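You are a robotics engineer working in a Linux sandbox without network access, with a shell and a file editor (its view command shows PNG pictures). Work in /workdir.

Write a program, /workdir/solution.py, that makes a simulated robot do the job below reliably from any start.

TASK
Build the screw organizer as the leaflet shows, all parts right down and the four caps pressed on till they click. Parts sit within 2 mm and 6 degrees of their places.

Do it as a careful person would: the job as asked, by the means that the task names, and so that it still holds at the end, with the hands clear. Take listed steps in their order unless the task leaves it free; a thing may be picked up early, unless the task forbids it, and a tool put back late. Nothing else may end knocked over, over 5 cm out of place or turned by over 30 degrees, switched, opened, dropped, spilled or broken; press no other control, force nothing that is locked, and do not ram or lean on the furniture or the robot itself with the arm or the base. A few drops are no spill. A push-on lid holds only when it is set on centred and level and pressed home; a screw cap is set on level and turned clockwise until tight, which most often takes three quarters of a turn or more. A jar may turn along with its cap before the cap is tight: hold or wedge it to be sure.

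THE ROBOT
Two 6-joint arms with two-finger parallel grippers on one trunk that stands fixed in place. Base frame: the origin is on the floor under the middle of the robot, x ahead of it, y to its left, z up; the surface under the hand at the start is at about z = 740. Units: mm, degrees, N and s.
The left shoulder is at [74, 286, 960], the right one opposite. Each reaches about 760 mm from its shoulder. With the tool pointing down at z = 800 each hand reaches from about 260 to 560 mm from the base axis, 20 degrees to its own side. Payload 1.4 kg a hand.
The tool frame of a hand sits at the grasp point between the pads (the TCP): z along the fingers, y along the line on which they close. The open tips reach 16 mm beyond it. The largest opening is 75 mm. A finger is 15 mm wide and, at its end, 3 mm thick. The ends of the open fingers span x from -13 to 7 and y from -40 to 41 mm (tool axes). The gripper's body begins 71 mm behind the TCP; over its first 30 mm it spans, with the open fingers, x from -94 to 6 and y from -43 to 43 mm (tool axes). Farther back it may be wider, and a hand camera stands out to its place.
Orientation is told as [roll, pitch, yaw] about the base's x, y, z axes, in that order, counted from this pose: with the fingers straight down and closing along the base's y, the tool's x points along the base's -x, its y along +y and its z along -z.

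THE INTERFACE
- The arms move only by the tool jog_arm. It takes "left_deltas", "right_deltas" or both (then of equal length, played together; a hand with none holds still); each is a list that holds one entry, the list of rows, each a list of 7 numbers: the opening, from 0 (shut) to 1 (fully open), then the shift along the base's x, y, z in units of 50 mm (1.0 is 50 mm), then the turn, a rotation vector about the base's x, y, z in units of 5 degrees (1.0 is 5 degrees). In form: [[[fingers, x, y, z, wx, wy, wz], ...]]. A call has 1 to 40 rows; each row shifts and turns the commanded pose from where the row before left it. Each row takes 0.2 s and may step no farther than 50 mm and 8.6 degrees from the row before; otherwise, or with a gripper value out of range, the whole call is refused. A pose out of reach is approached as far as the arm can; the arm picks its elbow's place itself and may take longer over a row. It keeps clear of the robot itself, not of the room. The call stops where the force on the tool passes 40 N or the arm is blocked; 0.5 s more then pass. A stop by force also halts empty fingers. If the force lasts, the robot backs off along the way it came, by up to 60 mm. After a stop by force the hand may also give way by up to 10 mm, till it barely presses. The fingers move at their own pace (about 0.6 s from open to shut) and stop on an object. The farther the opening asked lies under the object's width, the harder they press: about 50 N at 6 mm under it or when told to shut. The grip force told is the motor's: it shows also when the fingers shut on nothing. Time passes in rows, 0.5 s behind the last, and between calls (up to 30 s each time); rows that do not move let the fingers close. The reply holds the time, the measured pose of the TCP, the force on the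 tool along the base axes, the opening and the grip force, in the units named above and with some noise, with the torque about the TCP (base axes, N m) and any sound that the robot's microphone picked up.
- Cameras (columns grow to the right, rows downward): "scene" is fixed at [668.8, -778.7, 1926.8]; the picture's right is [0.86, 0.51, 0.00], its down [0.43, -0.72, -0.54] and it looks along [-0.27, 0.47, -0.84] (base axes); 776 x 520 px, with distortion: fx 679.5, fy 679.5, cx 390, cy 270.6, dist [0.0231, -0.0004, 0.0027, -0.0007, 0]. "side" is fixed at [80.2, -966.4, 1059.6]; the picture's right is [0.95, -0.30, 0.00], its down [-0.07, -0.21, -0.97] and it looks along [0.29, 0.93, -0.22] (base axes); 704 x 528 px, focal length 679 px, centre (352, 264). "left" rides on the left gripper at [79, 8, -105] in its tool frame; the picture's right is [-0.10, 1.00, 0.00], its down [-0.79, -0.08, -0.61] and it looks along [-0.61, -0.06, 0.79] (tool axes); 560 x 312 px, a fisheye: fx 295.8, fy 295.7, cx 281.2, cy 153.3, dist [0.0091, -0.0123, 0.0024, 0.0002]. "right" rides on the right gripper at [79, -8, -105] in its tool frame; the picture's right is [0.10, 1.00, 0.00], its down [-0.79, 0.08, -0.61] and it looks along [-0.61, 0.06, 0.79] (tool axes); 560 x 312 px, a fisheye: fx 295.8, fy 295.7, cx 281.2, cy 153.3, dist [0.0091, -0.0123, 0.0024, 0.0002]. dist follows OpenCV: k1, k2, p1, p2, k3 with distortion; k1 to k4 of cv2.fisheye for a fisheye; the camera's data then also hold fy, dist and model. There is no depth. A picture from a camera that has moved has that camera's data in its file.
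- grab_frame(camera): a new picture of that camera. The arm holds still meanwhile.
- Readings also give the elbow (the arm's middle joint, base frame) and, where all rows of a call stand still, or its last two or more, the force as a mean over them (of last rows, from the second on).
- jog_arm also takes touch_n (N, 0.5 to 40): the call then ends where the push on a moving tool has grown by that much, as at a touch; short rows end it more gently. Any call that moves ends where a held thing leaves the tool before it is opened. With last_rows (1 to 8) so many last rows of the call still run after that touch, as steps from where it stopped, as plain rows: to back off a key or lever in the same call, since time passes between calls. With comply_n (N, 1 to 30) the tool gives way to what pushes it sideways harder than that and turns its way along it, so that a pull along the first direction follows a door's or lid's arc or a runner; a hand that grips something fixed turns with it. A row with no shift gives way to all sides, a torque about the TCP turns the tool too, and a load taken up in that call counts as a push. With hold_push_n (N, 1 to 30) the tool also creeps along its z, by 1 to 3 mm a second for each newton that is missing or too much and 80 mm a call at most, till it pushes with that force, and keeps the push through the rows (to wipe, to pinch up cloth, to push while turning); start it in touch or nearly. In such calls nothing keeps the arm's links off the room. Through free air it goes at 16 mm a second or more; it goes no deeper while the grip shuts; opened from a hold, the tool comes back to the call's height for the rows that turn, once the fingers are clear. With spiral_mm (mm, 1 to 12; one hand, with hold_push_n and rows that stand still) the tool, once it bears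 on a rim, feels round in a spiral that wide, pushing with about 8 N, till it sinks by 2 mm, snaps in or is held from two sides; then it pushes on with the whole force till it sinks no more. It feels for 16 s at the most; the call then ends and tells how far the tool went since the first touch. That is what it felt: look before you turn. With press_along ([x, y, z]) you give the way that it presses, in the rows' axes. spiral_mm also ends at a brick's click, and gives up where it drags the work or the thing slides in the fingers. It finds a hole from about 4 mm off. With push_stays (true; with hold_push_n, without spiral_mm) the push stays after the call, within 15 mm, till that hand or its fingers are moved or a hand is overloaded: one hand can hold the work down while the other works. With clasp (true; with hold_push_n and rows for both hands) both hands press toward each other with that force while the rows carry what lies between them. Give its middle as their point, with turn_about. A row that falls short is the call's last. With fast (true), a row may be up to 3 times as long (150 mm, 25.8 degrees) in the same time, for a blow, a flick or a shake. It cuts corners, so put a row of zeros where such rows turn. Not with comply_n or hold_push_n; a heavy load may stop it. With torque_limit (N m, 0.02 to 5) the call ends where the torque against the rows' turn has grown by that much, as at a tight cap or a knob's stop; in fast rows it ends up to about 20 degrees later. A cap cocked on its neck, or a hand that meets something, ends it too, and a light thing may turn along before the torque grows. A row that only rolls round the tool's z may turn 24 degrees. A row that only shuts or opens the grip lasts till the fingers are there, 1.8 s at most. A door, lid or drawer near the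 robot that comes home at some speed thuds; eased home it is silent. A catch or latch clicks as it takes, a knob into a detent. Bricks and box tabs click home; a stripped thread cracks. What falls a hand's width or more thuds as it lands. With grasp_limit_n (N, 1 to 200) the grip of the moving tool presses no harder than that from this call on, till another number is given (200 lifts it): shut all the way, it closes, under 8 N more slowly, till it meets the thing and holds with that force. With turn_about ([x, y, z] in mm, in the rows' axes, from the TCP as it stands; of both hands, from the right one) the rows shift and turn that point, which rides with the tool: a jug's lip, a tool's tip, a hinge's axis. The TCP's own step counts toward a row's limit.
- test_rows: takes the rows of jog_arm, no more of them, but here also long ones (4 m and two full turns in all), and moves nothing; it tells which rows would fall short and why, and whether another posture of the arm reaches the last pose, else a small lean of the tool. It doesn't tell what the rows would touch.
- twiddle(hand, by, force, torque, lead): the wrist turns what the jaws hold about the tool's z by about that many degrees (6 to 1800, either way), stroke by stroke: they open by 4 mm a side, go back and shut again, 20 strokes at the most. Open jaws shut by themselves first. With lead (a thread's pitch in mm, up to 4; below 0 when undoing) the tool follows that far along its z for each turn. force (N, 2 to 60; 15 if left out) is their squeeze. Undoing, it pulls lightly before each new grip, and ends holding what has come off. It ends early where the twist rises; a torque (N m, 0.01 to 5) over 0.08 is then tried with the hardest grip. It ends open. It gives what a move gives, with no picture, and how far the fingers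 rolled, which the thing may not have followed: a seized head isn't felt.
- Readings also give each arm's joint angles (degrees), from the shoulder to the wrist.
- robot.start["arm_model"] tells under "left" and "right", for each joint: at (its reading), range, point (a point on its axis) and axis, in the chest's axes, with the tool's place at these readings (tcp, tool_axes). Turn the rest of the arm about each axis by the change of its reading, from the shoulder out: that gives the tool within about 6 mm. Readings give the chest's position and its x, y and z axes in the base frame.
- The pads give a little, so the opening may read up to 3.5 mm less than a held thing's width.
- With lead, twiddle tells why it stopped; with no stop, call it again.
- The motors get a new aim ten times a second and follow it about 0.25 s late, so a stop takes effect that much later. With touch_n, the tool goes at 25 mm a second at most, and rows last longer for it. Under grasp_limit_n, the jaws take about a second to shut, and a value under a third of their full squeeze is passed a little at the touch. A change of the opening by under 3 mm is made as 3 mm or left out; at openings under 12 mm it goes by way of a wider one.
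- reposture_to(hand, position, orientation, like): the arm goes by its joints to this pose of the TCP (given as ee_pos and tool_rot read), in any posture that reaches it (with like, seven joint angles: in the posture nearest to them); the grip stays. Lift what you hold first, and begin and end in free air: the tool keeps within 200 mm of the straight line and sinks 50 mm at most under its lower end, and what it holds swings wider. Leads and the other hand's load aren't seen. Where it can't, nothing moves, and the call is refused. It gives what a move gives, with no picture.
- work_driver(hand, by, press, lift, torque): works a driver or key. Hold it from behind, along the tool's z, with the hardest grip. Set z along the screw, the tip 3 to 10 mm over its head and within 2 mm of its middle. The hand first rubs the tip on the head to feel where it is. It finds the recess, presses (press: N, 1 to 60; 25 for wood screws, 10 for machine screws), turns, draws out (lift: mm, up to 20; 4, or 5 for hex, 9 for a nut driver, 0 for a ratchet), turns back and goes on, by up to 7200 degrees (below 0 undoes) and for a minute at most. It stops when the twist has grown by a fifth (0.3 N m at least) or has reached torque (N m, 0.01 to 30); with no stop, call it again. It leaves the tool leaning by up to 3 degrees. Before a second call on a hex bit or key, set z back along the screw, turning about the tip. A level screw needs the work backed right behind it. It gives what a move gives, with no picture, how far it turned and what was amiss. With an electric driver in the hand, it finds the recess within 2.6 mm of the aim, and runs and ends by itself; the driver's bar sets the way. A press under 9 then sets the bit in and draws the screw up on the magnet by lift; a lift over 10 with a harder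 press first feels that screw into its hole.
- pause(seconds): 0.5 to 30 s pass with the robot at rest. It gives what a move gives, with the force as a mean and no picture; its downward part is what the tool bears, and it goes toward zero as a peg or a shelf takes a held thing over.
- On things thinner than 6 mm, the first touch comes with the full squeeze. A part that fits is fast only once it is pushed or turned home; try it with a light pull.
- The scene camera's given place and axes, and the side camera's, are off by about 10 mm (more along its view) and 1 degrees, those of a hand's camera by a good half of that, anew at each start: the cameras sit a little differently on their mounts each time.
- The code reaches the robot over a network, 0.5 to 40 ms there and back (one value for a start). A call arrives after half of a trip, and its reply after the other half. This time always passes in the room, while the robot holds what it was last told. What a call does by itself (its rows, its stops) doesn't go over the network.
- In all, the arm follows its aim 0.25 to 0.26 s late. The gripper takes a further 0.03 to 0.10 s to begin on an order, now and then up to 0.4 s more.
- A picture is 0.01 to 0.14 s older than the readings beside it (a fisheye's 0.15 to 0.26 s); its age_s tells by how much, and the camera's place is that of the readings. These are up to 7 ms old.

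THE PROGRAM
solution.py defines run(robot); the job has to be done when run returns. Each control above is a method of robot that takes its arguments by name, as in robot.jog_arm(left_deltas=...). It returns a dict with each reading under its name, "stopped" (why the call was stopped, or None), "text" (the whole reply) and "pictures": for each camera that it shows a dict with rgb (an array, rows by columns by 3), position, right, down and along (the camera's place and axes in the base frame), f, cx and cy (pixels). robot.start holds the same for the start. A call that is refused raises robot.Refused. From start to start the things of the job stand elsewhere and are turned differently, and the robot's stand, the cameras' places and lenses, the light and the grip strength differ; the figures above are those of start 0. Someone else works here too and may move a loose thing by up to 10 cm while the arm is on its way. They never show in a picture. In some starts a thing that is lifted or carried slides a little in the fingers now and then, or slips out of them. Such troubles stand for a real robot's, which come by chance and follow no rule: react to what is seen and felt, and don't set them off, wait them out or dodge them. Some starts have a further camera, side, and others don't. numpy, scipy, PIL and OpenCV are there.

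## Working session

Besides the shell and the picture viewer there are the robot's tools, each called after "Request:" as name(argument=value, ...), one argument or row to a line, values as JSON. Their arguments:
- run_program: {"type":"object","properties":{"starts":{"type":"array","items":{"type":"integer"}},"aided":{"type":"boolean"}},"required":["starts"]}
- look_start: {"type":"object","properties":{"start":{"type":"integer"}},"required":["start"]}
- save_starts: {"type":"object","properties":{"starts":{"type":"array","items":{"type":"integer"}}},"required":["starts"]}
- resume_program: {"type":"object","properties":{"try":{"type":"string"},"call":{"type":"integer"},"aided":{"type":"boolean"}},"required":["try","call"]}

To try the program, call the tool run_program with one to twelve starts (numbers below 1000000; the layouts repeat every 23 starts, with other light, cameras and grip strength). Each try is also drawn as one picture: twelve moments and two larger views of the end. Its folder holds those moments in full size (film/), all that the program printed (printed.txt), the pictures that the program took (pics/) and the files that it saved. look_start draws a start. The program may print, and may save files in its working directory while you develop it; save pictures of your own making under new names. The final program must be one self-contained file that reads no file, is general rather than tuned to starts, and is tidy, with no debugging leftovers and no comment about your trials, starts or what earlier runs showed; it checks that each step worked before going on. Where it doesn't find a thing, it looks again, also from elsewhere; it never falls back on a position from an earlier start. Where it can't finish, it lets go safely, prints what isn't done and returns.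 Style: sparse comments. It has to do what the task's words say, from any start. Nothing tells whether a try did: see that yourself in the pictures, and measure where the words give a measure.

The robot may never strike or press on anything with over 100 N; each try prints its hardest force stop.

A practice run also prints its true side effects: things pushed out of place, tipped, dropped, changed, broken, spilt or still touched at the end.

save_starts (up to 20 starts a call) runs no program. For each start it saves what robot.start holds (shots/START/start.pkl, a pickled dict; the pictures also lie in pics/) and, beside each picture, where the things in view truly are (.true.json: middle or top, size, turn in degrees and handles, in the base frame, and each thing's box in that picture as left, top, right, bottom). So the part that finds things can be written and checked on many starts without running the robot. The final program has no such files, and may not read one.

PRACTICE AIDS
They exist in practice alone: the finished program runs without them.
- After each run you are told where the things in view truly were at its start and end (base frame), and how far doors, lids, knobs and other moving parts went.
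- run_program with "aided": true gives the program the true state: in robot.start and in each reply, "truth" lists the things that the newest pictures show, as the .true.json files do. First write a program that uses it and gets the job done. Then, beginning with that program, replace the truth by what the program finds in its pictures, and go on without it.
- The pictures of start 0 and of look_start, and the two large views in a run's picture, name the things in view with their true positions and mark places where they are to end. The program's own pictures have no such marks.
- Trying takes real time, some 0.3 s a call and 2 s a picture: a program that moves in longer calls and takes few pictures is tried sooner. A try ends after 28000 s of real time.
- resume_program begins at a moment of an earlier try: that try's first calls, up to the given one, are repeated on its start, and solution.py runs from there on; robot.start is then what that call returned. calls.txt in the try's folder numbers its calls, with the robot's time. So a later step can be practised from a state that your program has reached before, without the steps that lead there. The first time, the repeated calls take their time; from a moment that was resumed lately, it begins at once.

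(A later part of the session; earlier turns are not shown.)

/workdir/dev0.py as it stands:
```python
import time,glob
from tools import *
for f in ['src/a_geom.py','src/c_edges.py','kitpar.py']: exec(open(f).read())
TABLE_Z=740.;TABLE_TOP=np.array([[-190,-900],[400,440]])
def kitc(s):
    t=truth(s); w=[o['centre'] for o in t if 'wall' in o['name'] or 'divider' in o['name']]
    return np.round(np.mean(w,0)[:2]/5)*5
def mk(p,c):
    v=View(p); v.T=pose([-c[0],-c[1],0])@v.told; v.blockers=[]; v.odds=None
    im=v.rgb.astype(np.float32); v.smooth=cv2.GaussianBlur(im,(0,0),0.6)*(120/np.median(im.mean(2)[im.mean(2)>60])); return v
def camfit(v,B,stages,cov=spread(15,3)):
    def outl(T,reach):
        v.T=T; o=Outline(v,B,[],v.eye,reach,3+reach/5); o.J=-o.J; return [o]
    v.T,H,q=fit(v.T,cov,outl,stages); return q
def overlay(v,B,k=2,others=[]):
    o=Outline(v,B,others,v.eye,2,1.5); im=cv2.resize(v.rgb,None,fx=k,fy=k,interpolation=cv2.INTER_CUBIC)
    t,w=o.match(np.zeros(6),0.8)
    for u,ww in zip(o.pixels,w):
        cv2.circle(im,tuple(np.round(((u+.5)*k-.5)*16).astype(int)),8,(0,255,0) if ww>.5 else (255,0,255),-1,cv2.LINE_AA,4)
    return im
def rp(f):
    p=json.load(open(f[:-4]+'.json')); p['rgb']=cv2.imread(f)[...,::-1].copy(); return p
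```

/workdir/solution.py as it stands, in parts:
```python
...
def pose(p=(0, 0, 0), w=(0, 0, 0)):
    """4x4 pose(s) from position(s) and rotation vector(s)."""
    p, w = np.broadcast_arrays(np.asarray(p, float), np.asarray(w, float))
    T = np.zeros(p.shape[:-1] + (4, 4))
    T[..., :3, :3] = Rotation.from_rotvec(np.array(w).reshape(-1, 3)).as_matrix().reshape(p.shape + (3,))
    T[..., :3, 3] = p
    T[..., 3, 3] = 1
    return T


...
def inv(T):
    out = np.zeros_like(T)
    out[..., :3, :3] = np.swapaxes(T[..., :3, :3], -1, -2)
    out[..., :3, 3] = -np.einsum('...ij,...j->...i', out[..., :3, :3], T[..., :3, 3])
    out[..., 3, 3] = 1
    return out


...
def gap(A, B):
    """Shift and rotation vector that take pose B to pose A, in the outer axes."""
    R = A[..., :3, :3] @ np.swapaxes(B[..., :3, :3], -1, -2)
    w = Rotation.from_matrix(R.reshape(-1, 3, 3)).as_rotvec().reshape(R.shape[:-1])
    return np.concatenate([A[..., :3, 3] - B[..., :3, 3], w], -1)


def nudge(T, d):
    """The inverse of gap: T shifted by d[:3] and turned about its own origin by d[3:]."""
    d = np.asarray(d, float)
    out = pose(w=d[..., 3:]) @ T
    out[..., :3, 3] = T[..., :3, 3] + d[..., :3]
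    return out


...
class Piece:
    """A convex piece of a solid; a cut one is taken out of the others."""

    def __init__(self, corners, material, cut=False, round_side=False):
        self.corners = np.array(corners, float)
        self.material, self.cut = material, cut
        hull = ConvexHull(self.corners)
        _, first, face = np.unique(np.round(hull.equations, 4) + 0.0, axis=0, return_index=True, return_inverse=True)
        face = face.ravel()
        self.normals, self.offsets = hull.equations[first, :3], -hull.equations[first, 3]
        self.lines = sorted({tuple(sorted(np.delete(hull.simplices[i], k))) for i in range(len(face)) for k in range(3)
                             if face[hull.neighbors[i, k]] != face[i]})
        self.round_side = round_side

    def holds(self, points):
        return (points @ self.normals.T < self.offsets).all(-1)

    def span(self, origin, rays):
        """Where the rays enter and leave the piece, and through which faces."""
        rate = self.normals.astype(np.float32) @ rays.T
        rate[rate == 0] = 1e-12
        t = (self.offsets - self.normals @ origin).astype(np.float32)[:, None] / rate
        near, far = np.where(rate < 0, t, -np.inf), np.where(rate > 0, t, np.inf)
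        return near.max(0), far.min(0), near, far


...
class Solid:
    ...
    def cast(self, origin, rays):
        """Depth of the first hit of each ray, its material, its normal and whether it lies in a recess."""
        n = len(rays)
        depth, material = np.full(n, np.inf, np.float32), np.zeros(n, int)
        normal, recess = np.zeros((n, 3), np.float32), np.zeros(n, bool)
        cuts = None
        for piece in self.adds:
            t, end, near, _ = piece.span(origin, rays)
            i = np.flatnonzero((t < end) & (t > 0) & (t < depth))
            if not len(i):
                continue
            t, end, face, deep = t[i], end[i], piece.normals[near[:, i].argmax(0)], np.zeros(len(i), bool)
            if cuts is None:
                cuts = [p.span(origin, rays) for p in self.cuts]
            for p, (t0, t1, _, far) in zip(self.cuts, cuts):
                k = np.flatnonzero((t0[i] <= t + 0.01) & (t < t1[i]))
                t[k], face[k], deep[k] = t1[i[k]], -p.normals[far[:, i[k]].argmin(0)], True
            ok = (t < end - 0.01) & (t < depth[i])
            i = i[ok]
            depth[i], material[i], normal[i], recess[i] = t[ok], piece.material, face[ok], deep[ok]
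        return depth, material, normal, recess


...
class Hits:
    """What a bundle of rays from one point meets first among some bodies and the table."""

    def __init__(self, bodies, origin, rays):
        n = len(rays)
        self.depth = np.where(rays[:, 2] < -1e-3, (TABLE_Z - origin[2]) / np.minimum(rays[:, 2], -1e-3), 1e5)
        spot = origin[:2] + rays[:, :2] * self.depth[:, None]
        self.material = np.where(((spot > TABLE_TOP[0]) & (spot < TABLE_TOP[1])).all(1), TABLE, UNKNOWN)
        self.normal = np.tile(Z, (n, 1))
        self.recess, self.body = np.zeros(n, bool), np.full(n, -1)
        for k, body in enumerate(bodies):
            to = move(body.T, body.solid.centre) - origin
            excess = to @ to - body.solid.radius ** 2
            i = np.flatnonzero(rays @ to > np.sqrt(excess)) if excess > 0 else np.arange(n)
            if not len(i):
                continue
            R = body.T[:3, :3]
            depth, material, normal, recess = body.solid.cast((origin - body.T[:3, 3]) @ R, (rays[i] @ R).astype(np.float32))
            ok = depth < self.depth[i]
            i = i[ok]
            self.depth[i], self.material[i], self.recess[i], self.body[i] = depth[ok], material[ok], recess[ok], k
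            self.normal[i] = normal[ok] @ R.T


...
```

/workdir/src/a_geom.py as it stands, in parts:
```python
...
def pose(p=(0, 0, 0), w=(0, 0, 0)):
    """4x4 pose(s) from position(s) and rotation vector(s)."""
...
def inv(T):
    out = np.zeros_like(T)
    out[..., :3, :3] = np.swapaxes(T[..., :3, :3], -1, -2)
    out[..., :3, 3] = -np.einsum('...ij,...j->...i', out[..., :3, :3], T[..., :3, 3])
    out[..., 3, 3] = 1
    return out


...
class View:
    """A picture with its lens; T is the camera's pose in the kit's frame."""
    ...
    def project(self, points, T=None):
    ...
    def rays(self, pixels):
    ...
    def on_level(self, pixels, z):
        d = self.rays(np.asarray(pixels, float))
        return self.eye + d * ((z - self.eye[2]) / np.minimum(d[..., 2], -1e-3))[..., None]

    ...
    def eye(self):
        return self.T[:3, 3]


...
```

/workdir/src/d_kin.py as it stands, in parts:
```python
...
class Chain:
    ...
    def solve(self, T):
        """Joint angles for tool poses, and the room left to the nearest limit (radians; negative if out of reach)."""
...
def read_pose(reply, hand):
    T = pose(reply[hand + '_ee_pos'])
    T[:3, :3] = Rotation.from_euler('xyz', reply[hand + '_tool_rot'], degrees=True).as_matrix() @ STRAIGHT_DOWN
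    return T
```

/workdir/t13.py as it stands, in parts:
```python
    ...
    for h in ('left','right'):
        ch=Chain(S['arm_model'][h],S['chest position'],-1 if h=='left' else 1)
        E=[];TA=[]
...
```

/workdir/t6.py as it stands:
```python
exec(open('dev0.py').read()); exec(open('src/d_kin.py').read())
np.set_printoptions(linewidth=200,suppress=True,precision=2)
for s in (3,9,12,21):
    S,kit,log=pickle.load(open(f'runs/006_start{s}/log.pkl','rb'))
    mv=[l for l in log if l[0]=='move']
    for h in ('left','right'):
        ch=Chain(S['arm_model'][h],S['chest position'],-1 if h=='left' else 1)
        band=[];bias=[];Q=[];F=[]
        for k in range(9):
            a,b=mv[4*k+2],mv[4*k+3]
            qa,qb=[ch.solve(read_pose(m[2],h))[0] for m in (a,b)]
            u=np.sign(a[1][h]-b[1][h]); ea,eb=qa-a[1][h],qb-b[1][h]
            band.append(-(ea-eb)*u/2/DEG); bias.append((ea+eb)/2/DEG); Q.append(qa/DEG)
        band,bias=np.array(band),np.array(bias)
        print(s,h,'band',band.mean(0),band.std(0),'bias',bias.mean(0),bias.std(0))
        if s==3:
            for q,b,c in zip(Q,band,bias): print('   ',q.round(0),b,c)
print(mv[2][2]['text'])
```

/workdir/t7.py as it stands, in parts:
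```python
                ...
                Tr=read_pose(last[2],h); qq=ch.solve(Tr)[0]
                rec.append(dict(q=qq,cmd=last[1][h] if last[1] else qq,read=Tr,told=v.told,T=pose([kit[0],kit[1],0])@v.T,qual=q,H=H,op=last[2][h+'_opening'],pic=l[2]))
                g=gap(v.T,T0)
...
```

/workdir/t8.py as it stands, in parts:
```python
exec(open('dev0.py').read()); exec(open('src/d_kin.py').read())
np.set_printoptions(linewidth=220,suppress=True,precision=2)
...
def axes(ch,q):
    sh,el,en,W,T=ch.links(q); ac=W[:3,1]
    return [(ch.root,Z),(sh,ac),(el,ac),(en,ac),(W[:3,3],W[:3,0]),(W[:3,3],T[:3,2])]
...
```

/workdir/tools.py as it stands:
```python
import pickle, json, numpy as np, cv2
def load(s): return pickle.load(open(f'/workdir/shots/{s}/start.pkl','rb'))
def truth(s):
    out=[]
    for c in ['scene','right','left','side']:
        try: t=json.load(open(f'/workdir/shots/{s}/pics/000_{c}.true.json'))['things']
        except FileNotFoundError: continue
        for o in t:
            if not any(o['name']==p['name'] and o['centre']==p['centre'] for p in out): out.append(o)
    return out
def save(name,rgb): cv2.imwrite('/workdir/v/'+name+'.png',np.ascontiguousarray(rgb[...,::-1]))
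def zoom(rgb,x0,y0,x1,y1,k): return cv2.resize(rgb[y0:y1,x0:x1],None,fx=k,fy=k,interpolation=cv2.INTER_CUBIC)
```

View /workdir/v/a.png

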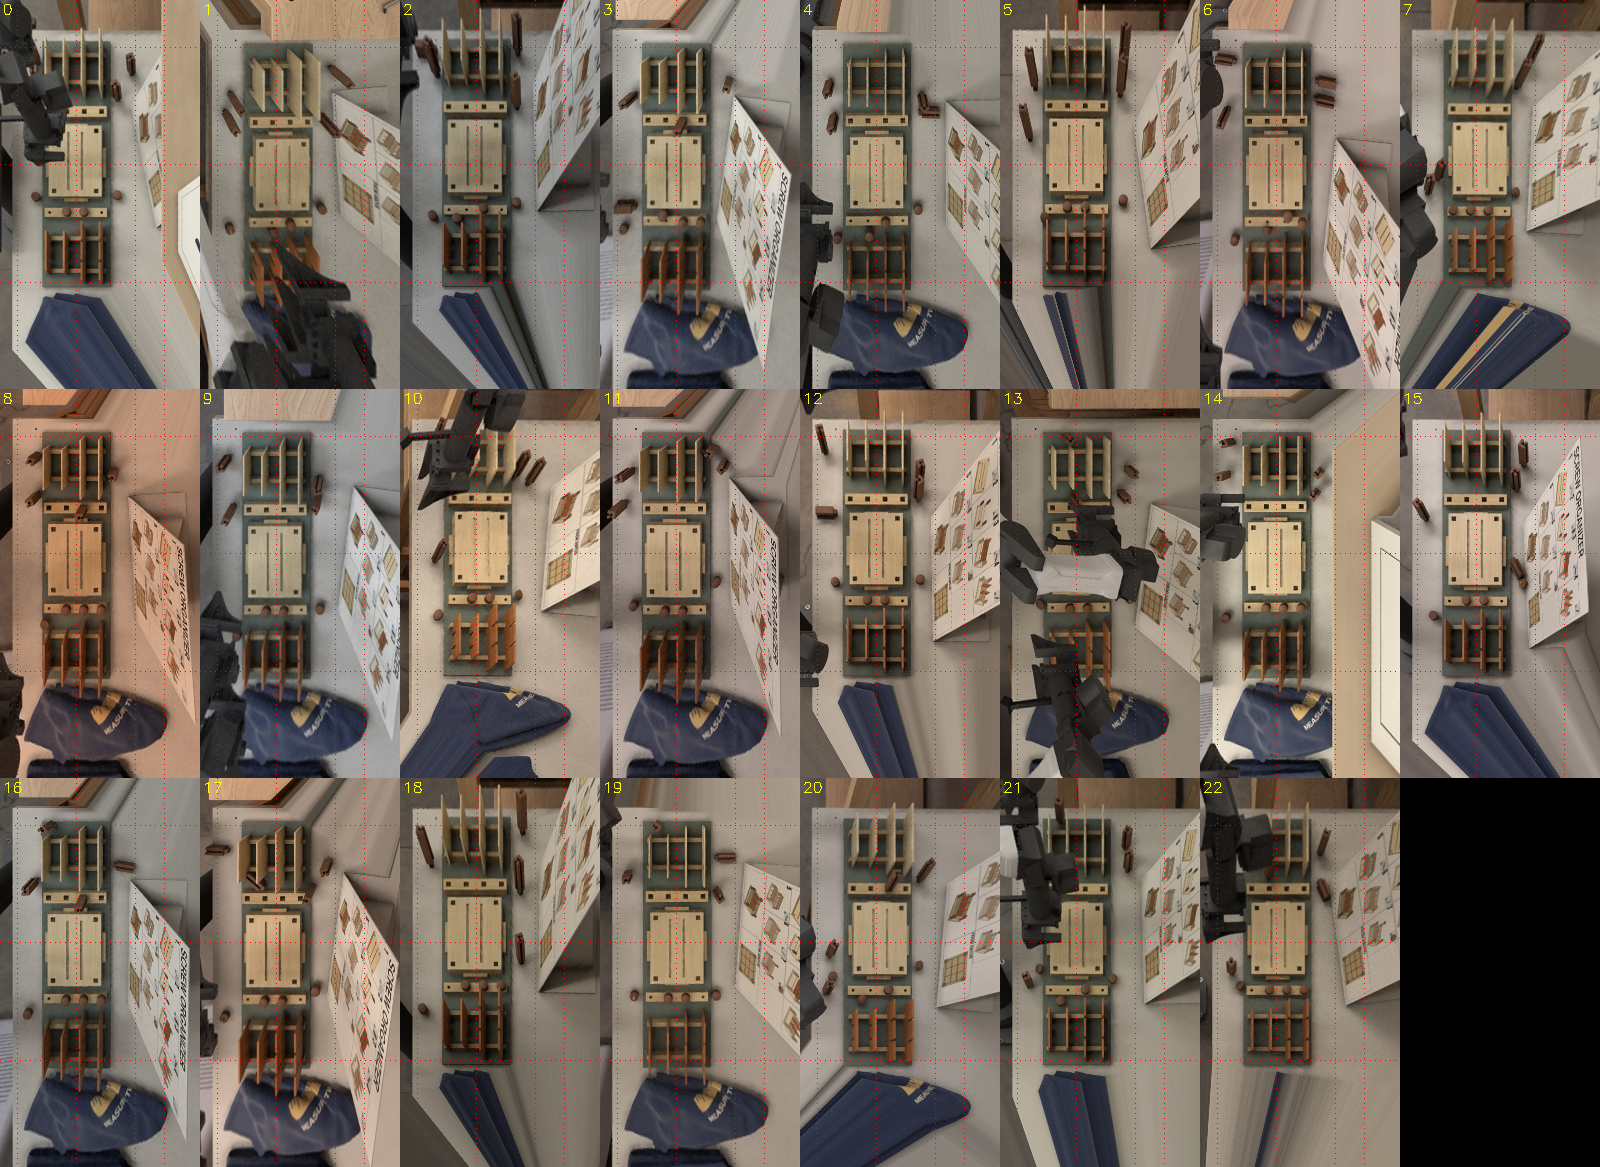

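```bash
cd /workdir && cat > t17.py <<'E'
exec(open('dev0.py').read())
res=pickle.load(open('fits.pkl','rb')); F={(r[0],r[1]):r for r in res}; ims=[]
for s,c in ((0,'side'),(3,'side'),(8,'scene'),(7,'side')):
    r=F[s,c]; v=View(r[2]); v.T=r[4]; im=v.rgb.copy()
    def line(a,b,col):
        u=v.project(np.linspace(a,b,30)); cv2.polylines(im,[np.round(u).astype(np.int32)],False,col,1)
    for z,col in ((740,(255,0,0)),(840,(0,255,0)),(940,(0,0,255))):
        line((-200,500,z),(300,500,z),col); line((-200,-430,z),(300,-430,z),col) if z<900 else 0
    for y in (-260,0,260): line((165,y,740),(165+93,y,1050),(255,255,0))
    ims.append(cv2.resize(im,(776,540)))
save('a',np.vstack([np.hstack(ims[:2]),np.hstack(ims[2:])]))
E
OMP_NUM_THREADS=1 python t17.py
```

```text
(no output)
```

View /workdir/v/a.png

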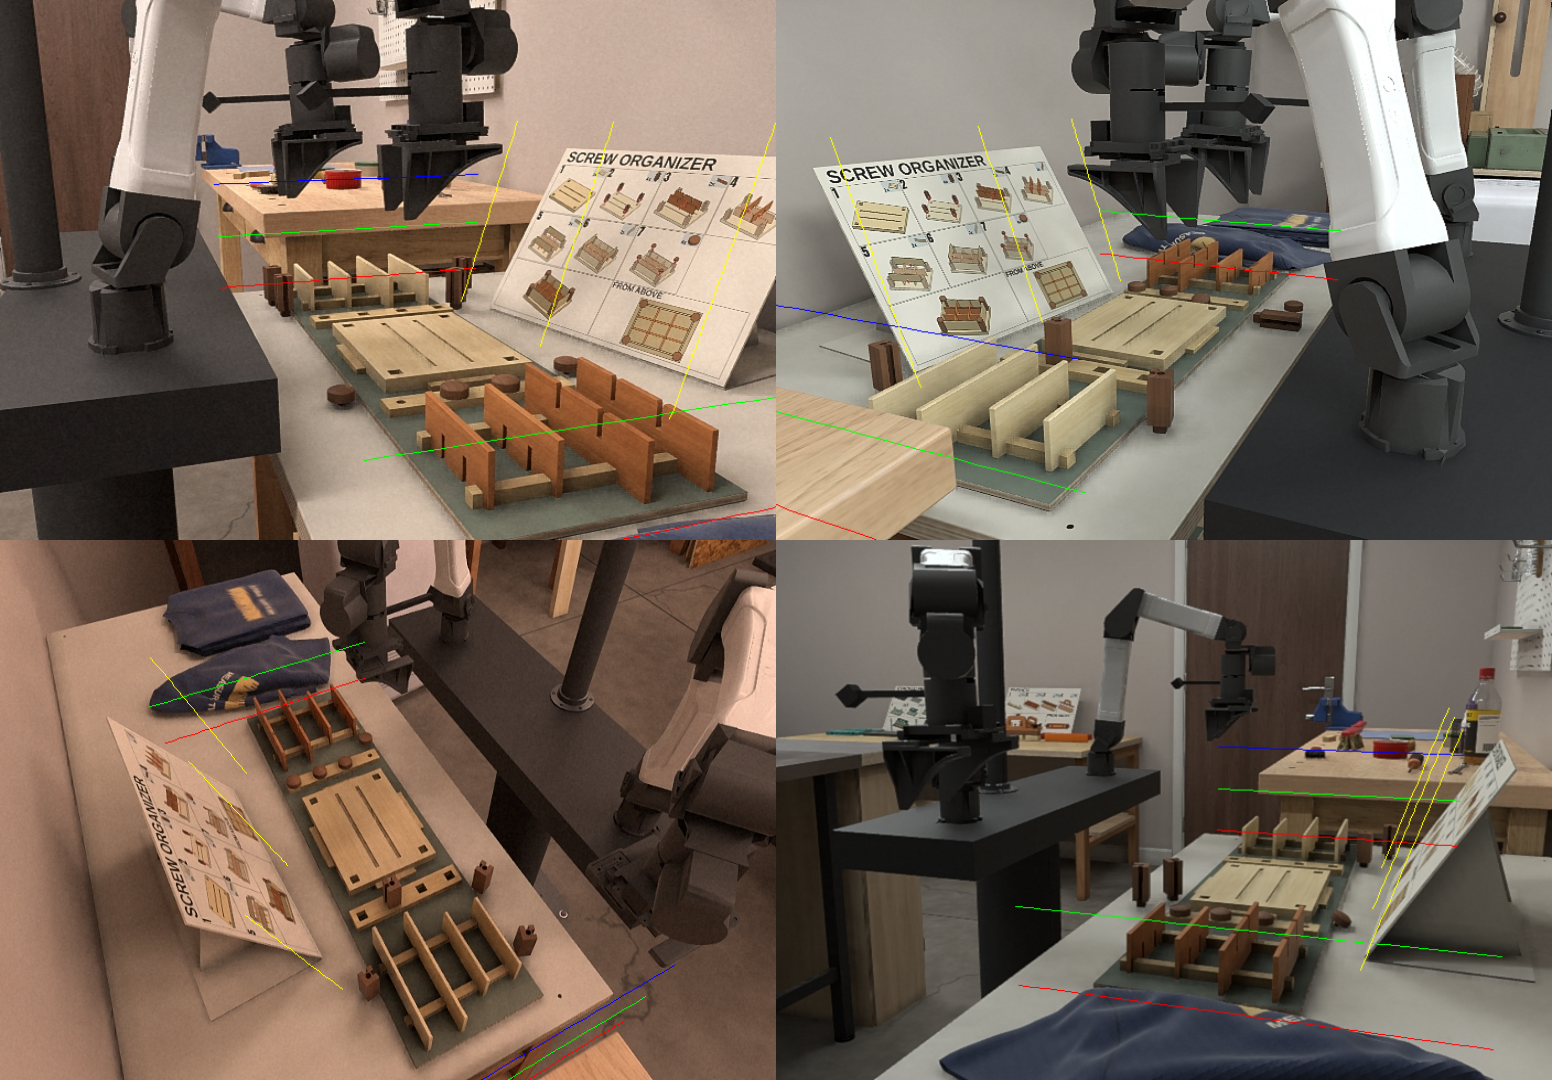

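```bash
cd /workdir && cat > t18.py <<'E'
exec(open('dev0.py').read())
res=pickle.load(open('fits.pkl','rb')); F={(r[0],r[1]):r for r in res}
def V(s,c):
    r=F[s,c]; v=View(r[2]); v.T=pose([r[3][0],r[3][1],0])@r[4]; return v
def tri(*obs):
    A=np.zeros((3,3)); b=np.zeros(3)
    for v,u in obs:
        d=v.rays(np.array(u,float)); P=np.eye(3)-np.outer(d,d); A+=P; b+=P@v.eye
    return np.linalg.solve(A,b).round(0)
k=np.array([704/776,528/540])
print('front right top',tri((V(0,'side'),np.array([277,378])*k),(V(0,'scene'),(262,323))))
print('front right low',tri((V(0,'side'),np.array([279,452])*k),(V(0,'scene'),(262,351))))
for u in ((153,282),(385,21),(262,323)): print(V(0,'scene').on_level(np.array(u),890).round())
print(V(8,'scene').on_level(np.array([575,(690-540)*520/540]),890).round(), V(8,'scene').on_level(np.array([600,(700-540)*520/540]),890).round())
for u in ((522,72),(600,112),(570,0)): print('bench',V(0,'scene').on_level(np.array(u),890).round()-[395,-120,0])
print('bench',tri((V(0,'side'),np.array([265,212])*k),(V(0,'scene'),(522,72)))-[395,-120,0])
E
OMP_NUM_THREADS=1 python t18.py
```

```text
front right top [ 160. -408.  853.]
front right low [ 161. -431.  794.]
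[ -47. -449.  890.]
[-66. 382. 890.]
[ 171. -418.  890.]
[-35.  13. 890.] [-59.  60. 890.]
bench [-108.  501.  890.]
bench [ 86. 470. 890.]
bench [-116.  790.  890.]
bench [-111.  512.  880.]
```

```bash
cd /workdir
mkdir -p old && cp -r src old/src0 && sed -i "s#'src/a_geom.py','src/c_edges.py'#'old/src0/a_geom.py','old/src0/c_edges.py'#" dev0.py && sed -i "s#src/d_kin#old/src0/d_kin#" t6.py t7.py t8.py && cat t4.py | head -30; python - <<'E'
exec(open('dev0.py').read()); exec(open('old/src0/d_kin.py').read())
for h in('left','right'):
    M=np.array([inv(read_pose(load(s),h))@View(load(s)['pictures'][h]).told for s in range(40)]); print(M.mean(0).round(4),M.std(0).max(0))
print(cv2.__version__, np.__version__); import scipy; print(scipy.__version__)
E
```

```text
exec(open('dev0.py').read())
res=[r for r in pickle.load(open('fits.pkl','rb')) if r[5]>0.43 and r[0]<100]
B=build(PAR)
POST=Solid(box((-12,12),(-12,12),(-23,35),WALNUT)); CAP=Solid(rod(0,0,15,(-3,10),WALNUT))
allr={}; pan=[]
for r in res:
    v=mk(r[2],r[3]); v.T=r[4]; BB=list(B)
    for o in truth(r[0]):
        if o['tilt']==0 and 'post' in o['name']: BB.append(Body(CAP if 'cap' in o['name'] else POST,pose(np.array(o['centre'])-[*r[3],0],[0,0,o['yaw']*DEG])))
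    st=2
    g=np.stack(np.meshgrid(np.arange(0,v.size[0],st),np.arange(0,v.size[1] if not v.fisheye else 112,st)),-1).astype(float)
    h=Hits(BB,v.eye,v.rays(g.reshape(-1,2)))
    lab=np.where(h.recess,200,h.material*2+(h.normal[:,2]<.5)).reshape(g.shape[:2]).astype(np.uint8)
    spot=v.eye+v.rays(g.reshape(-1,2))*h.depth[:,None]; lab[((h.material==TABLE)&((abs(spot[:,0])>160)|(abs(spot[:,1])>400))).reshape(lab.shape)]=200
    ok=cv2.erode(lab,np.ones((3,3)))==cv2.dilate(lab,np.ones((3,3)))
    L=np.log(v.smooth[:g.shape[0]*st:st,:g.shape[1]*st:st]+4); F=np.stack([L[...,0]-L[...,1],L[...,1]-L[...,2],L[...,1]],-1)
    m=ok&(lab==PINE*2)
    if m.sum()<100: continue
    ref=np.median(F[m],0); allr.setdefault('ref_'+r[1],[]).append(np.r_[ref,0,0,0]); 
    for k in [0,2,4,5,6,7,8,9]:
        m=ok&(lab==k)
        if m.sum()>12:
            x=F[m]-ref; allr.setdefault(k,[]).append(np.r_[np.median(x,0),(np.percentile(x,84,0)-np.percentile(x,16,0))/2])
    if r[0] in (0,2,5,8,9,13) and r[1]!='side':
        x=(F-ref).reshape(-1,3); im=np.zeros((260,260,3),np.uint8)
        cols={0:(255,255,255),2:(0,255,0),4:(255,255,0),5:(160,160,0),6:(255,120,0),7:(255,60,0),8:(255,0,255),9:(120,80,255)}
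        for k,c in cols.items():
            p=x[(ok&(lab==k)).ravel()][:1500]; p=p[(p[:,2]>-1.8)]
            im[np.clip((130-p[:,1]*220).astype(int),0,259),np.clip((80+p[:,0]*220).astype(int),0,259)]=c
        cv2.putText(im,f'{r[0]}{r[1]}',(5,15),0,.5,(255,255,255)); pan.append(im)
[[-9.730000e-02 -7.870000e-01 -6.093000e-01  7.913160e+01]
 [ 9.953000e-01 -7.690000e-02 -5.970000e-02  7.829400e+00]
 [ 2.000000e-04 -6.122000e-01  7.907000e-01 -1.045059e+02]
 [ 0.000000e+00  0.000000e+00  0.000000e+00  1.000000e+00]] [0.00110022 0.00106918 0.00104671 0.75535967]
[[ 9.770000e-02 -7.869000e-01 -6.093000e-01  7.920600e+01]
 [ 9.952000e-01  7.730000e-02  5.970000e-02 -7.777900e+00]
 [ 1.000000e-04 -6.122000e-01  7.907000e-01 -1.039739e+02]
 [ 0.000000e+00  0.000000e+00  0.000000e+00  1.000000e+00]] [0.00106762 0.00094519 0.00105621 0.35045537]
4.12.0 2.3.5
1.16.1
```

```bash
cd /workdir && rm src/*.py && cat > src/a_geom.py <<'E'
"""Builds the screw organizer in the leaflet's order: posts, long dividers, cross dividers, walls, caps.

Positions are in the kit's frame: its origin lies on the table under the middle of the base, with z up.
"""
import functools
import itertools

import cv2
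import numpy as np
from scipy.spatial import ConvexHull, cKDTree
from scipy.spatial.transform import Rotation

cv2.setNumThreads(1)

DEG = np.pi / 180
X, Y, Z = np.eye(3)
SIGNS = (-1, 1)
RANDOM = np.random.default_rng(0)


# ---------------------------------------------------------------- poses

def norm(v, **kw):
    return np.sqrt(np.square(v).sum(-1, **kw))


def unit(v):
    return v / (norm(v, keepdims=True) + 1e-12)


def pose(p=(0, 0, 0), w=(0, 0, 0)):
    """4x4 pose(s) from position(s) and rotation vector(s)."""
    p, w = np.broadcast_arrays(np.asarray(p, float), np.asarray(w, float))
    T = np.zeros(p.shape[:-1] + (4, 4))
    T[..., :3, :3] = Rotation.from_rotvec(np.array(w).reshape(-1, 3)).as_matrix().reshape(p.shape + (3,))
    T[..., :3, 3] = p
    T[..., 3, 3] = 1
    return T


def shift(axis, mm):
    return pose(np.multiply.outer(mm, axis))


def turn(axis, degrees):
    return pose(w=np.multiply.outer(np.asarray(degrees) * DEG, axis))


def frame(y, z, p):
    """Pose(s) at p with the given z axis and the y axis nearest to y."""
    y, z, p = np.broadcast_arrays(y, unit(np.asarray(z, float)), p)
    x = unit(np.cross(y, z))
    T = pose(p)
    T[..., :3, :3] = np.stack([x, np.cross(z, x), z], -1)
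    return T


def inv(T):
    out = np.zeros_like(T)
    out[..., :3, :3] = np.swapaxes(T[..., :3, :3], -1, -2)
    out[..., :3, 3] = -np.einsum('...ij,...j->...i', out[..., :3, :3], T[..., :3, 3])
    out[..., 3, 3] = 1
    return out


def move(T, points):
    return points @ np.swapaxes(T[..., :3, :3], -1, -2) + (T[:3, 3] if T.ndim == 2 else T[..., None, :3, 3])


def gap(A, B):
    """Shift and rotation vector that take pose B to pose A, in the outer axes."""
    R = A[..., :3, :3] @ np.swapaxes(B[..., :3, :3], -1, -2)
    w = Rotation.from_matrix(R.reshape(-1, 3, 3)).as_rotvec().reshape(R.shape[:-1])
    return np.concatenate([A[..., :3, 3] - B[..., :3, 3], w], -1)


def nudge(T, d):
    """The inverse of gap: T shifted by d[:3] and turned about its own origin by d[3:]."""
    d = np.asarray(d, float)
    out = pose(w=d[..., 3:]) @ T
    out[..., :3, 3] = T[..., :3, 3] + d[..., :3]
    return out


def apart(A, B):
    d = gap(A, B)
    return norm(d[..., :3]), norm(d[..., 3:]) / DEG


def spread(mm, degrees, T=np.eye(4)):
    """Covariance of a pose change, from its standard deviations in the axes of T."""
    R = np.kron(np.eye(2), T[:3, :3])
    return R * np.r_[np.broadcast_to(mm, 3), np.broadcast_to(degrees, 3) * DEG] ** 2 @ R.T


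def grid(*axes):
    return np.stack(np.meshgrid(*axes, indexing='ij'), -1).reshape(-1, len(axes)).astype(float)


def products(A, B):
    return (A[:, None] @ B[None]).reshape(-1, 4, 4)


# ---------------------------------------------------------------- solids

TABLE, MAT, PINE, CHERRY, WALNUT, BLACK, UNKNOWN = range(7)
TABLE_TOP = np.array([[-200, -430], [175, 440]])


class Piece:
    """A convex piece of a solid; a cut one is taken out of the others."""

    def __init__(self, corners, material, cut=False, round_side=False):
        self.corners = np.array(corners, float)
        self.material, self.cut, self.round_side = material, cut, round_side
        hull = ConvexHull(self.corners)
        _, first, face = np.unique(np.round(hull.equations, 4) + 0.0, axis=0, return_index=True, return_inverse=True)
        face = face.ravel()
        self.normals, self.offsets = hull.equations[first, :3], -hull.equations[first, 3]
        self.triangles, self.facing = self.corners[hull.simplices], hull.equations[:, :3]
        self.lines = sorted({tuple(sorted(np.delete(hull.simplices[i], k))) for i in range(len(face)) for k in range(3)
                             if face[hull.neighbors[i, k]] != face[i]})

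    def holds(self, points, margin=0):
        return (points @ self.normals.T < self.offsets + margin).all(-1)

    def span(self, origin, rays):
        """Where the rays enter and leave the piece, and through which faces."""
        rate = self.normals.astype(np.float32) @ rays.T
        rate[rate == 0] = 1e-12
        t = (self.offsets - self.normals @ origin).astype(np.float32)[:, None] / rate
        near, far = np.where(rate < 0, t, -np.inf), np.where(rate > 0, t, np.inf)
        return near.max(0), far.min(0), near, far


def box(xs, ys, zs, material, cut=False):
    return Piece(list(itertools.product(xs, ys, zs)), material, cut)


def rod(x, y, radius, zs, material, cut=False):
    n = 32 if radius > 8 else 16
    radius /= 1 - (np.pi / n) ** 2 / 3
    ring = [(x + radius * np.cos(a), y + radius * np.sin(a)) for a in np.arange(n) * 2 * np.pi / n]
    return Piece([(*c, z) for c in ring for z in zs], material, cut, True)


def span(half, centre=0):
    return centre - half, centre + half


class Solid:
    def __init__(self, *pieces):
        self.adds = [p for p in pieces if not p.cut]
        self.cuts = [p for p in pieces if p.cut]
        self.corners = np.vstack([p.corners for p in self.adds])
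        self.low, self.high = self.corners.min(0), self.corners.max(0)
        self.centre, self.radius = (self.low + self.high) / 2, norm(self.high - self.low) / 2

    def holds(self, points, margin=0):
        inside = np.any([p.holds(points, margin) for p in self.adds], 0)
        for p in self.cuts:
            inside &= ~p.holds(points, -margin)
        return inside

    @functools.lru_cache(None)
    def skin(self, step):
        """Points about a step apart all over the solid, corners first."""
        points = [self.corners]
        for a, b, c in np.vstack([p.triangles for p in self.adds]):
            n = int(max(norm(b - a), norm(c - a), norm(c - b)) / step * 1.5) + 2
            u = grid(*[np.linspace(0, 1, n)] * 2)
            points.append(a + u[u.sum(1) < 1.001] @ np.array([b - a, c - a]))
        points = np.vstack(points)
        return points[np.unique(np.round(points / step), axis=0, return_index=True)[1]]

    @functools.lru_cache(None)
    def patches(self, count):
        """Points that share out the first piece's surface evenly, with their area vectors."""
        piece = self.adds[0]
        a, b, c = piece.triangles.transpose(1, 0, 2)
        area = norm(np.cross(b - a, c - a)) / 2
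        k = np.arange(count) + 0.5
        i = np.searchsorted(np.cumsum(area), k / count * area.sum())
        u, v = np.sqrt(k * 0.7548777 % 1)[:, None], (k * 0.5698403 % 1)[:, None]
        return a[i] + u * (b[i] - a[i] + v * (c[i] - b[i])), piece.facing[i] * area.sum() / count

    @functools.cached_property
    def edges(self):
        """A point for each millimetre of true edge: position, direction, rank for thinning, and if on a round side."""
        points, ways, soft = [], [], []
        for piece in self.adds + self.cuts:
            for a, b in piece.corners[np.array(piece.lines)]:
                n = max(1, int(round(norm(b - a))))
                points.append(a + np.outer((np.arange(n) + 0.5) / n, b - a))
                ways.append(np.tile(unit(b - a), (n, 1)))
                soft.append(np.full(n, piece.round_side and abs(unit(b - a)[2]) > 0.9))
        points, ways, soft = np.vstack(points), np.vstack(ways), np.concatenate(soft)
        u = unit(np.cross(ways, np.where(abs(ways[:, 2:]) > 0.9, X, Z)))
        v = np.cross(ways, u)
        count = sum(self.holds(points + 0.2 * (np.cos(a) * u + np.sin(a) * v)).astype(int)
                    for a in (np.arange(8) + 0.5) * np.pi / 4)
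        keep = (count % 4 != 0) | soft | (self.adds[0].material == BLACK)
        rank = np.arange(len(points)) * 0.6180339887 % 1
        return points[keep], ways[keep], rank[keep], soft[keep]

    def cast(self, origin, rays):
        """Depth of the first hit of each ray, its material, its normal and whether it lies in a recess."""
        n = len(rays)
        depth, material = np.full(n, np.inf, np.float32), np.zeros(n, int)
        normal, recess = np.zeros((n, 3), np.float32), np.zeros(n, bool)
        cuts = None
        for piece in self.adds:
            t, end, near, _ = piece.span(origin, rays)
            i = np.flatnonzero((t < end) & (t > 0) & (t < depth))
            if not len(i):
                continue
            t, end, face, deep = t[i], end[i], piece.normals[near[:, i].argmax(0)], np.zeros(len(i), bool)
            if cuts is None:
                cuts = [p.span(origin, rays) for p in self.cuts]
            for p, (t0, t1, _, far) in zip(self.cuts, cuts):
                k = np.flatnonzero((t0[i] <= t + 0.01) & (t < t1[i]))
                t[k], face[k], deep[k] = t1[i[k]], -p.normals[far[:, i[k]].argmin(0)], True
            ok = (t < end - 0.01) & (t < depth[i])
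            i = i[ok]
            depth[i], material[i], normal[i], recess[i] = t[ok], piece.material, face[ok], deep[ok]
        return depth, material, normal, recess


class Body:
    def __init__(self, solid, T=np.eye(4)):
        self.solid, self.T = solid, T


class Hits:
    """What a bundle of rays from one point meets first among some bodies and the table."""

    def __init__(self, bodies, origin, rays):
        n = len(rays)
        self.depth = np.where(rays[:, 2] < -1e-3, -origin[2] / np.minimum(rays[:, 2], -1e-3), 1e5)
        spot = origin[:2] + rays[:, :2] * self.depth[:, None]
        self.material = np.where(((spot > TABLE_TOP[0]) & (spot < TABLE_TOP[1])).all(1), TABLE, UNKNOWN)
        self.normal = np.tile(Z, (n, 1))
        self.recess, self.body = np.zeros(n, bool), np.full(n, -1)
        for k, body in enumerate(bodies):
            to = move(body.T, body.solid.centre) - origin
            excess = to @ to - body.solid.radius ** 2
            i = np.flatnonzero(rays @ to > np.sqrt(excess)) if excess > 0 else np.arange(n)
            if not len(i):
                continue
            R = body.T[:3, :3]
            depth, material, normal, recess = body.solid.cast((origin - body.T[:3, 3]) @ R, np.float32(rays[i] @ R))
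            ok = depth < self.depth[i]
            i = i[ok]
            self.depth[i], self.material[i], self.recess[i], self.body[i] = depth[ok], material[ok], recess[ok], k
            self.normal[i] = normal[ok] @ R.T
E
cat > src/b_models.py <<'E'


# ---------------------------------------------------------------- the gripper, in its tool frame

def finger(sign, *sections):
    """A finger with its pad at y = 0, from cross-sections (z, x from, x to, y from, y to)."""
    rings = [[(x, sign * y, z) for x in (x0, x1) for y in (y0, y1)] for z, x0, x1, y0, y1 in sections]
    return Solid(*[Piece(a + b, BLACK) for a, b in zip(rings, rings[1:])])


FULL_OPEN = 75
FINGER_SEEN = {s: finger(s, (12.7, -5.7, 7.15, -0.4, 1.85), (-14.85, -31.2, 7.95, 0.85, 6.4),
                         (-55.1, -61.7, 8.45, 2.4, 22.65), (-62, -61.7, 8.45, 2.4, 22.65)) for s in SIGNS}
FINGER = {s: finger(s, (16, -6, 6, 0, 3), (-15, -33, 8, 0, 6.5), (-40, -62, 8, 2, 17), (-49, -94, 8, 2, 21),
                    (-64, -94, 8, 2, 23)) for s in SIGNS}
PALM = Solid(box((-96, 8), span(50), (-86, -64), BLACK), box((-97, -14), span(31), (-104, -86), BLACK),
             box((-75, -14), span(31), (-195, -104), BLACK), box((-14, 70), span(15), (-131, -113), BLACK),
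             box((70, 102), span(22), (-136, -103), BLACK))
LINKS = (Solid(box(span(38), span(38), (-20, 290), UNKNOWN)), Solid(box(span(36), span(34), (-20, 270), UNKNOWN)),
         Solid(box((-95, -28), span(33), span(33), BLACK), box((-85, 34), span(36), (-105, -30), BLACK)))


def gripper(T, opening, fingers=FINGER):
    return [Body(fingers[s], T @ shift(Y, s * opening / 2)) for s in SIGNS] + [Body(PALM, T)]


def finger_points(opening):
    """Points on both fingers, for one opening or several."""
    return np.concatenate([FINGER[s].skin(6) + np.multiply.outer(s * opening / 2, Y)[..., None, :] for s in SIGNS], -2)


# ---------------------------------------------------------------- the kit

MAT_Z, BASE_Z, GROOVE_Z = 9, 27, 23
STOCK = (-87, -29, 29, 87)
CORNERS = ((-70, -100), (70, -100), (70, 100), (-70, 100))
GROOVE_X, NOTCH_Y, RACK_Y, HOLDER_Y = 22.5, 33.2, 310, 168


def fixed_kit():
    def block(xs, ys, top, *cuts):
        return Body(Solid(box(xs, ys, (MAT_Z, top), PINE), *cuts))

    bodies = [Body(Solid(box(span(114.8), span(415), (0, MAT_Z), MAT))),
              block(span(87.8), span(117.8), BASE_Z,
                    *[box(span(7.45, x), span(7.45, y), (BASE_Z - 13, BASE_Z), PINE, True) for x, y in CORNERS],
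                    *[box(span(3.8, s * GROOVE_X), span(96.5), (GROOVE_Z, BASE_Z), PINE, True) for s in SIGNS]),
              block(span(103.7), span(17.8, HOLDER_Y), 22,
                    *[box(span(8.1, x), span(8.1, HOLDER_Y), (MAT_Z, 22), PINE, True) for x in STOCK]),
              block(span(103.7), span(15, -HOLDER_Y), 19,
                    *[rod(x, -HOLDER_Y, 4.5, (MAT_Z, 19), PINE, True) for x in STOCK])]
    for s in SIGNS:
        bodies += [block(span(5, s * 95), span(49.2), 16.2), block(span(39.3), span(5, s * 125), 16.2)]
        for y in (RACK_Y + s * 45, -RACK_Y + s * 54):
            bodies.append(block(span(99.8), span(6.8, y), 22.8,
                                *[box(span(4.2, x), span(6.8, y), (MAT_Z, 22.8), PINE, True) for x in STOCK]))
    return bodies


KIT = fixed_kit()


class Kind:
    """A kind of part. twins are the turns that leave it looking the same; entry is how deep it goes in."""

    def __init__(self, name, solid, twins, sites, entry, keys, pinches, stock=()):
        self.name, self.solid, self.twins, self.entry, self.pinches = name, solid, twins, entry, pinches
        self.material = solid.adds[0].material
        self.sites = [pose(p) @ turn(Z, yaw) for p, yaw in sites]
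        self.keys = np.array(keys, float)
        self.stock = [pose([x, y, MAT_Z - solid.low[2]]) @ turn(Z, 90) for x, y in stock]

    @functools.cached_property
    def grasps(self):
        """Tool poses in the part's frame, the part's width between the pads, and a cost for a weak hold."""
        pad = np.insert(grid(np.arange(-29, 7, 2), np.arange(-13, 16, 2)), 1, 0, 1)
        pad = pad[FINGER[1].holds(pad + 0.5 * Y)]
        found = []
        for axis, width, anchors, backs in self.pinches:
            ways = move(turn(axis, np.arange(0, 360, 15)), np.roll(axis, 1)[None])[:, 0]
            G = np.array([(way, anchor - back * way) for anchor in anchors for way in ways for back in backs])
            G = frame(axis, G[:, 0], G[:, 1])
            area = np.min([self.solid.holds(move(G, pad + s * (width / 2 - 0.5) * Y)).sum(1) for s in SIGNS], 0) * 4
            ok = (area >= 30) & (move(inv(G), self.solid.corners)[..., 2].min(1) > -52)
            cost = 25 / area[ok] + (norm(G[ok, :2, 3]) / 70) ** 2
            found.append((G[ok], np.full(ok.sum(), float(width)), cost))
        return [np.concatenate(column) for column in zip(*found)]


def panel(name, material, length, height, notches, sites, entry, stock):
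    a, h = length / 2, height / 2
    solid = Solid(box(span(a), span(3), span(h), material),
                  *[box(span(3.85, x), span(3), zs, material, True) for x, zs in notches])
    along = np.linspace(10 - a, a - 10, int(length / 12))
    rim = np.vstack([grid(along, [0], (8 - h, h - 8)), grid((8 - a, a - 8), [0], (-8, 8))])
    twins = turn(Z, (0, 180)) if notches else products(turn(Z, (0, 180)), turn(X, (0, 180)))
    return Kind(name, solid, twins, sites, entry, grid(span(a), [0], [-h]),
                [(Y, 6, rim, (0, 6))] + [(s * Z, height, grid(along[1::2], [0], [0]), (13.7, 16)) for s in SIGNS], stock)


POST = Kind('corner post',
            Solid(box(span(12), span(12), (-23, 35), WALNUT), box(span(7), span(7), (-35, -23), WALNUT),
                  box((6, 12), span(3.5), (-23, 35), WALNUT, True), box(span(3.5), (6, 12), (-23, 35), WALNUT, True),
                  rod(0, 0, 4, (23, 35), WALNUT, True)),
            turn(Z, [0]), [((x, y, BASE_Z + 23), 90 * k) for k, (x, y) in enumerate(CORNERS)], 12,
            grid(span(7), span(7), [-35]),
            [(axis, 24, grid([0], [0], (24, 12, 0, -12)), (0, 7)) for axis in (X, Y, -X, -Y)])
LONG_DIVIDER = panel('long divider', CHERRY, 191, 56, [(s * NOTCH_Y, (1.5, 28)) for s in SIGNS],
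                     [((s * GROOVE_X, 0, GROOVE_Z + 28), 90) for s in SIGNS], 4, [(x, -RACK_Y) for x in STOCK[2:]])
CROSS_DIVIDER = panel('cross divider', CHERRY, 131, 52, [(s * GROOVE_X, (-26, 1)) for s in SIGNS],
                      [((0, s * NOTCH_Y, BASE_Z + 26), 0) for s in SIGNS], 52, [(x, -RACK_Y) for x in STOCK[:2]])
LONG_WALL = panel('long wall', PINE, 187, 57, [], [((s * 70, 0, BASE_Z + 28.5), 90) for s in SIGNS], 58,
                  [(x, RACK_Y) for x in STOCK[2:]])
SHORT_WALL = panel('short wall', PINE, 127, 57, [], [((0, s * 100, BASE_Z + 28.5), 0) for s in SIGNS], 58,
                   [(x, RACK_Y) for x in STOCK[:2]])
CAP = Kind('cap', Solid(rod(0, 0, 15, span(5.5), WALNUT), rod(0, 0, 3.6, (-15.5, -5.5), PINE)),
           turn(Z, np.arange(0, 360, 15)), [((x, y, BASE_Z + 58 + 5.5), 0) for x, y in CORNERS], 10,
           grid(span(2), span(2), [-15.5]), [(s * Y, 30, [np.zeros(3)], (4, 8, 12)) for s in SIGNS])
ORDER = (POST, LONG_DIVIDER, CROSS_DIVIDER, LONG_WALL, SHORT_WALL, CAP)


class Part(Body):
    """One loose part. T is None while it is not known where it is; site is its place once it is set in."""

    def __init__(self, kind, T=None):
        super().__init__(kind.solid, T)
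        self.kind, self.site, self.fails = kind, None, 0
E
cat > src/c_vision.py <<'E'


# ---------------------------------------------------------------- pictures

ALBEDO = np.array([[180, 176, 170], [84, 96, 86], [200, 176, 128], [165, 95, 58], [128, 86, 66], [25, 25, 26],
                   [130, 125, 120]], float)
# Log red over green, log green over blue and log green of each material, against those of lit pine.
LIT = np.array([[-.07, -.18, .05], [-.16, -.13, -.55], [0, 0, .1], [.29, .16, -.3], [.2, .01, -.6], [-.11, -.24, -1.1]])
SHADED = np.array([[-.04, -.12, -.8], [-.15, -.1, -1.4], [.08, .2, -1], [.42, .42, -1.4], [.3, .18, -1.7], [-.08, -.2, -3]])
TINT_SD = np.array([0.04, 0.06, 0.2])


def sample(image, pixels):
    pixels = np.asarray(pixels, np.float32)
    flat = pixels.reshape(-1, 2)
    flat = np.vstack([flat, np.zeros((256 - len(flat) % 256, 2), np.float32)]).reshape(-1, 256, 2)
    out = cv2.remap(image, flat, None, cv2.INTER_LINEAR, borderMode=cv2.BORDER_REPLICATE)
    return out.reshape((-1,) + image.shape[2:])[:pixels.size // 2].reshape(pixels.shape[:-1] + image.shape[2:])


class View:
    """A picture with its lens. T is the camera's pose; blockers are the bodies of the robot at that moment."""

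    def __init__(self, picture):
        rgb = np.float32(picture['rgb'][..., :3])
        self.size = np.array(rgb.shape[1::-1])
        self.f = np.array([picture['f'], picture.get('fy', picture['f'])], float)
        self.c = np.array([picture['cx'], picture['cy']], float)
        self.fisheye = picture.get('model') == 'fisheye'
        self.k = np.r_[np.asarray(picture.get('dist', []), float), np.zeros(5)][:5]
        self.T = self.told = frame(picture['down'], picture['along'], picture['position'])
        self.blockers = []
        grey = rgb[::4, ::4].mean(2)
        self.smooth = cv2.GaussianBlur(rgb, (0, 0), 0.6) * np.float32(120 / np.percentile(grey, 68))
        self.cast = np.array([0.13, 0.25, 5.0])

    def _bend(self, xy):
        r2 = (xy ** 2).sum(-1, keepdims=True)
        k = self.k
        if self.fisheye:
            return xy * (1 + r2 * (k[0] + r2 * (k[1] + r2 * (k[2] + r2 * k[3]))))
        r2 = np.minimum(r2, 2.0)
        return xy * (1 + r2 * (k[0] + r2 * (k[1] + r2 * k[4])) + 2 * (xy @ k[[3, 2]])[..., None]) + r2 * k[[3, 2]]

    def project(self, points, T=None):
        p = move(inv(self.T if T is None else T), points)
        if self.fisheye:
            r = norm(p[..., :2], keepdims=True) + 1e-9
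            xy = p[..., :2] / r * np.minimum(np.arctan2(r, p[..., 2:]), 1.5)
        else:
            xy = p[..., :2] / np.maximum(p[..., 2:], 1e-3)
        return self._bend(xy) * self.f + self.c

    def rays(self, pixels):
        goal = (pixels - self.c) / self.f
        xy = goal.copy()
        for _ in range(4):
            xy += goal - self._bend(xy)
        if self.fisheye:
            r = norm(xy, keepdims=True) + 1e-9
            d = np.concatenate([xy / r * np.sin(r), np.cos(r)], -1)
        else:
            d = unit(np.concatenate([xy, np.ones_like(xy[..., :1])], -1))
        return d @ self.T[:3, :3].T

    def shows(self, pixels, margin=2):
        return ((pixels >= margin) & (pixels <= self.size - 1 - margin)).all(-1)

    @property
    def eye(self):
        return self.T[:3, 3]

    def hits(self, bodies, pixels):
        return Hits(list(bodies) + self.blockers, self.eye, self.rays(pixels))

    def tint(self, pixels):
        r, g, b = np.moveaxis(np.log(sample(self.smooth, pixels) + 4), -1, 0)
        return np.stack([r - g, g - b, g], -1) - self.cast

    def tune(self, bodies):
        """Takes the colour cast and exposure from the upward faces of what is known to be in view."""
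        pixels = grid(*[np.arange(4, n, 10) for n in self.size])
        hits = self.hits(bodies, pixels)
        ok = (hits.material <= PINE) & (hits.normal[:, 2] > 0.9) & ~hits.recess
        if ok.sum() > 15:
            self.cast = self.cast + np.median(self.tint(pixels[ok]) - LIT[hits.material[ok]], 0) + [0, 0, 0.1]

    def odds(self, pixels):
        """How well the colour at each pixel fits each material."""
        tint = np.float32(self.tint(pixels) / TINT_SD)
        fits = np.full(tint.shape[:-1] + (UNKNOWN + 1,), 0.005, np.float32)
        for m, (lit, way) in enumerate(zip(np.float32(LIT / TINT_SD), np.float32((SHADED - LIT) / TINT_SD))):
            off = tint - lit
            off -= np.clip(off @ way / (way @ way), 0, 1)[..., None] * way
            fits[..., m] = (1 + (off * off).sum(-1) / 6) ** -4
        return fits / fits.sum(-1, keepdims=True)


# ---------------------------------------------------------------- fitting models to picture edges

class Outline:
    """The visible edges of some bodies in one view, each point with the picture's edges found across it."""

    def __init__(self, view, bodies, others, pivot, reach, spacing):
        points, ways, ranks, owner, soft = [], [], [], [], []
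        for k, body in enumerate(bodies):
            p, w, r, s = body.solid.edges
            near = max(norm(move(body.T, body.solid.centre) - view.eye) - body.solid.radius, 60)
            i = r < view.f[0] / near / spacing * 1.3
            points.append(move(body.T, p[i]))
            ways.append(w[i] @ body.T[:3, :3].T)
            ranks.append(r[i])
            soft.append(s[i])
            owner.append(np.full(i.sum(), k))
        P, ways, owner, soft = np.vstack(points), np.vstack(ways), np.concatenate(owner), np.concatenate(soft)
        u = view.project(P)
        along = view.project(P + ways * 0.1) - u
        keep = view.shows(u, 4) & (np.concatenate(ranks) < norm(along) * 10 / spacing)
        P, u, along, owner, soft = P[keep], u[keep], unit(along[keep]), owner[keep], soft[keep]
        n = along[:, ::-1] * [1, -1]
        hits = view.hits(list(bodies) + list(others), np.vstack([u - 0.4 * n, u + 0.4 * n]))
        up = hits.normal[:, 2]
        light = (0.68 + np.where(up > 0, 0.32, 0.25) * up) * np.where(hits.recess, 0.62, 1)
        colour, material, depth, body, normal = (a.reshape((2, len(P)) + a.shape[1:]) for a in (
            ALBEDO[hits.material] * light[:, None], hits.material, hits.depth, hits.body, hits.normal))
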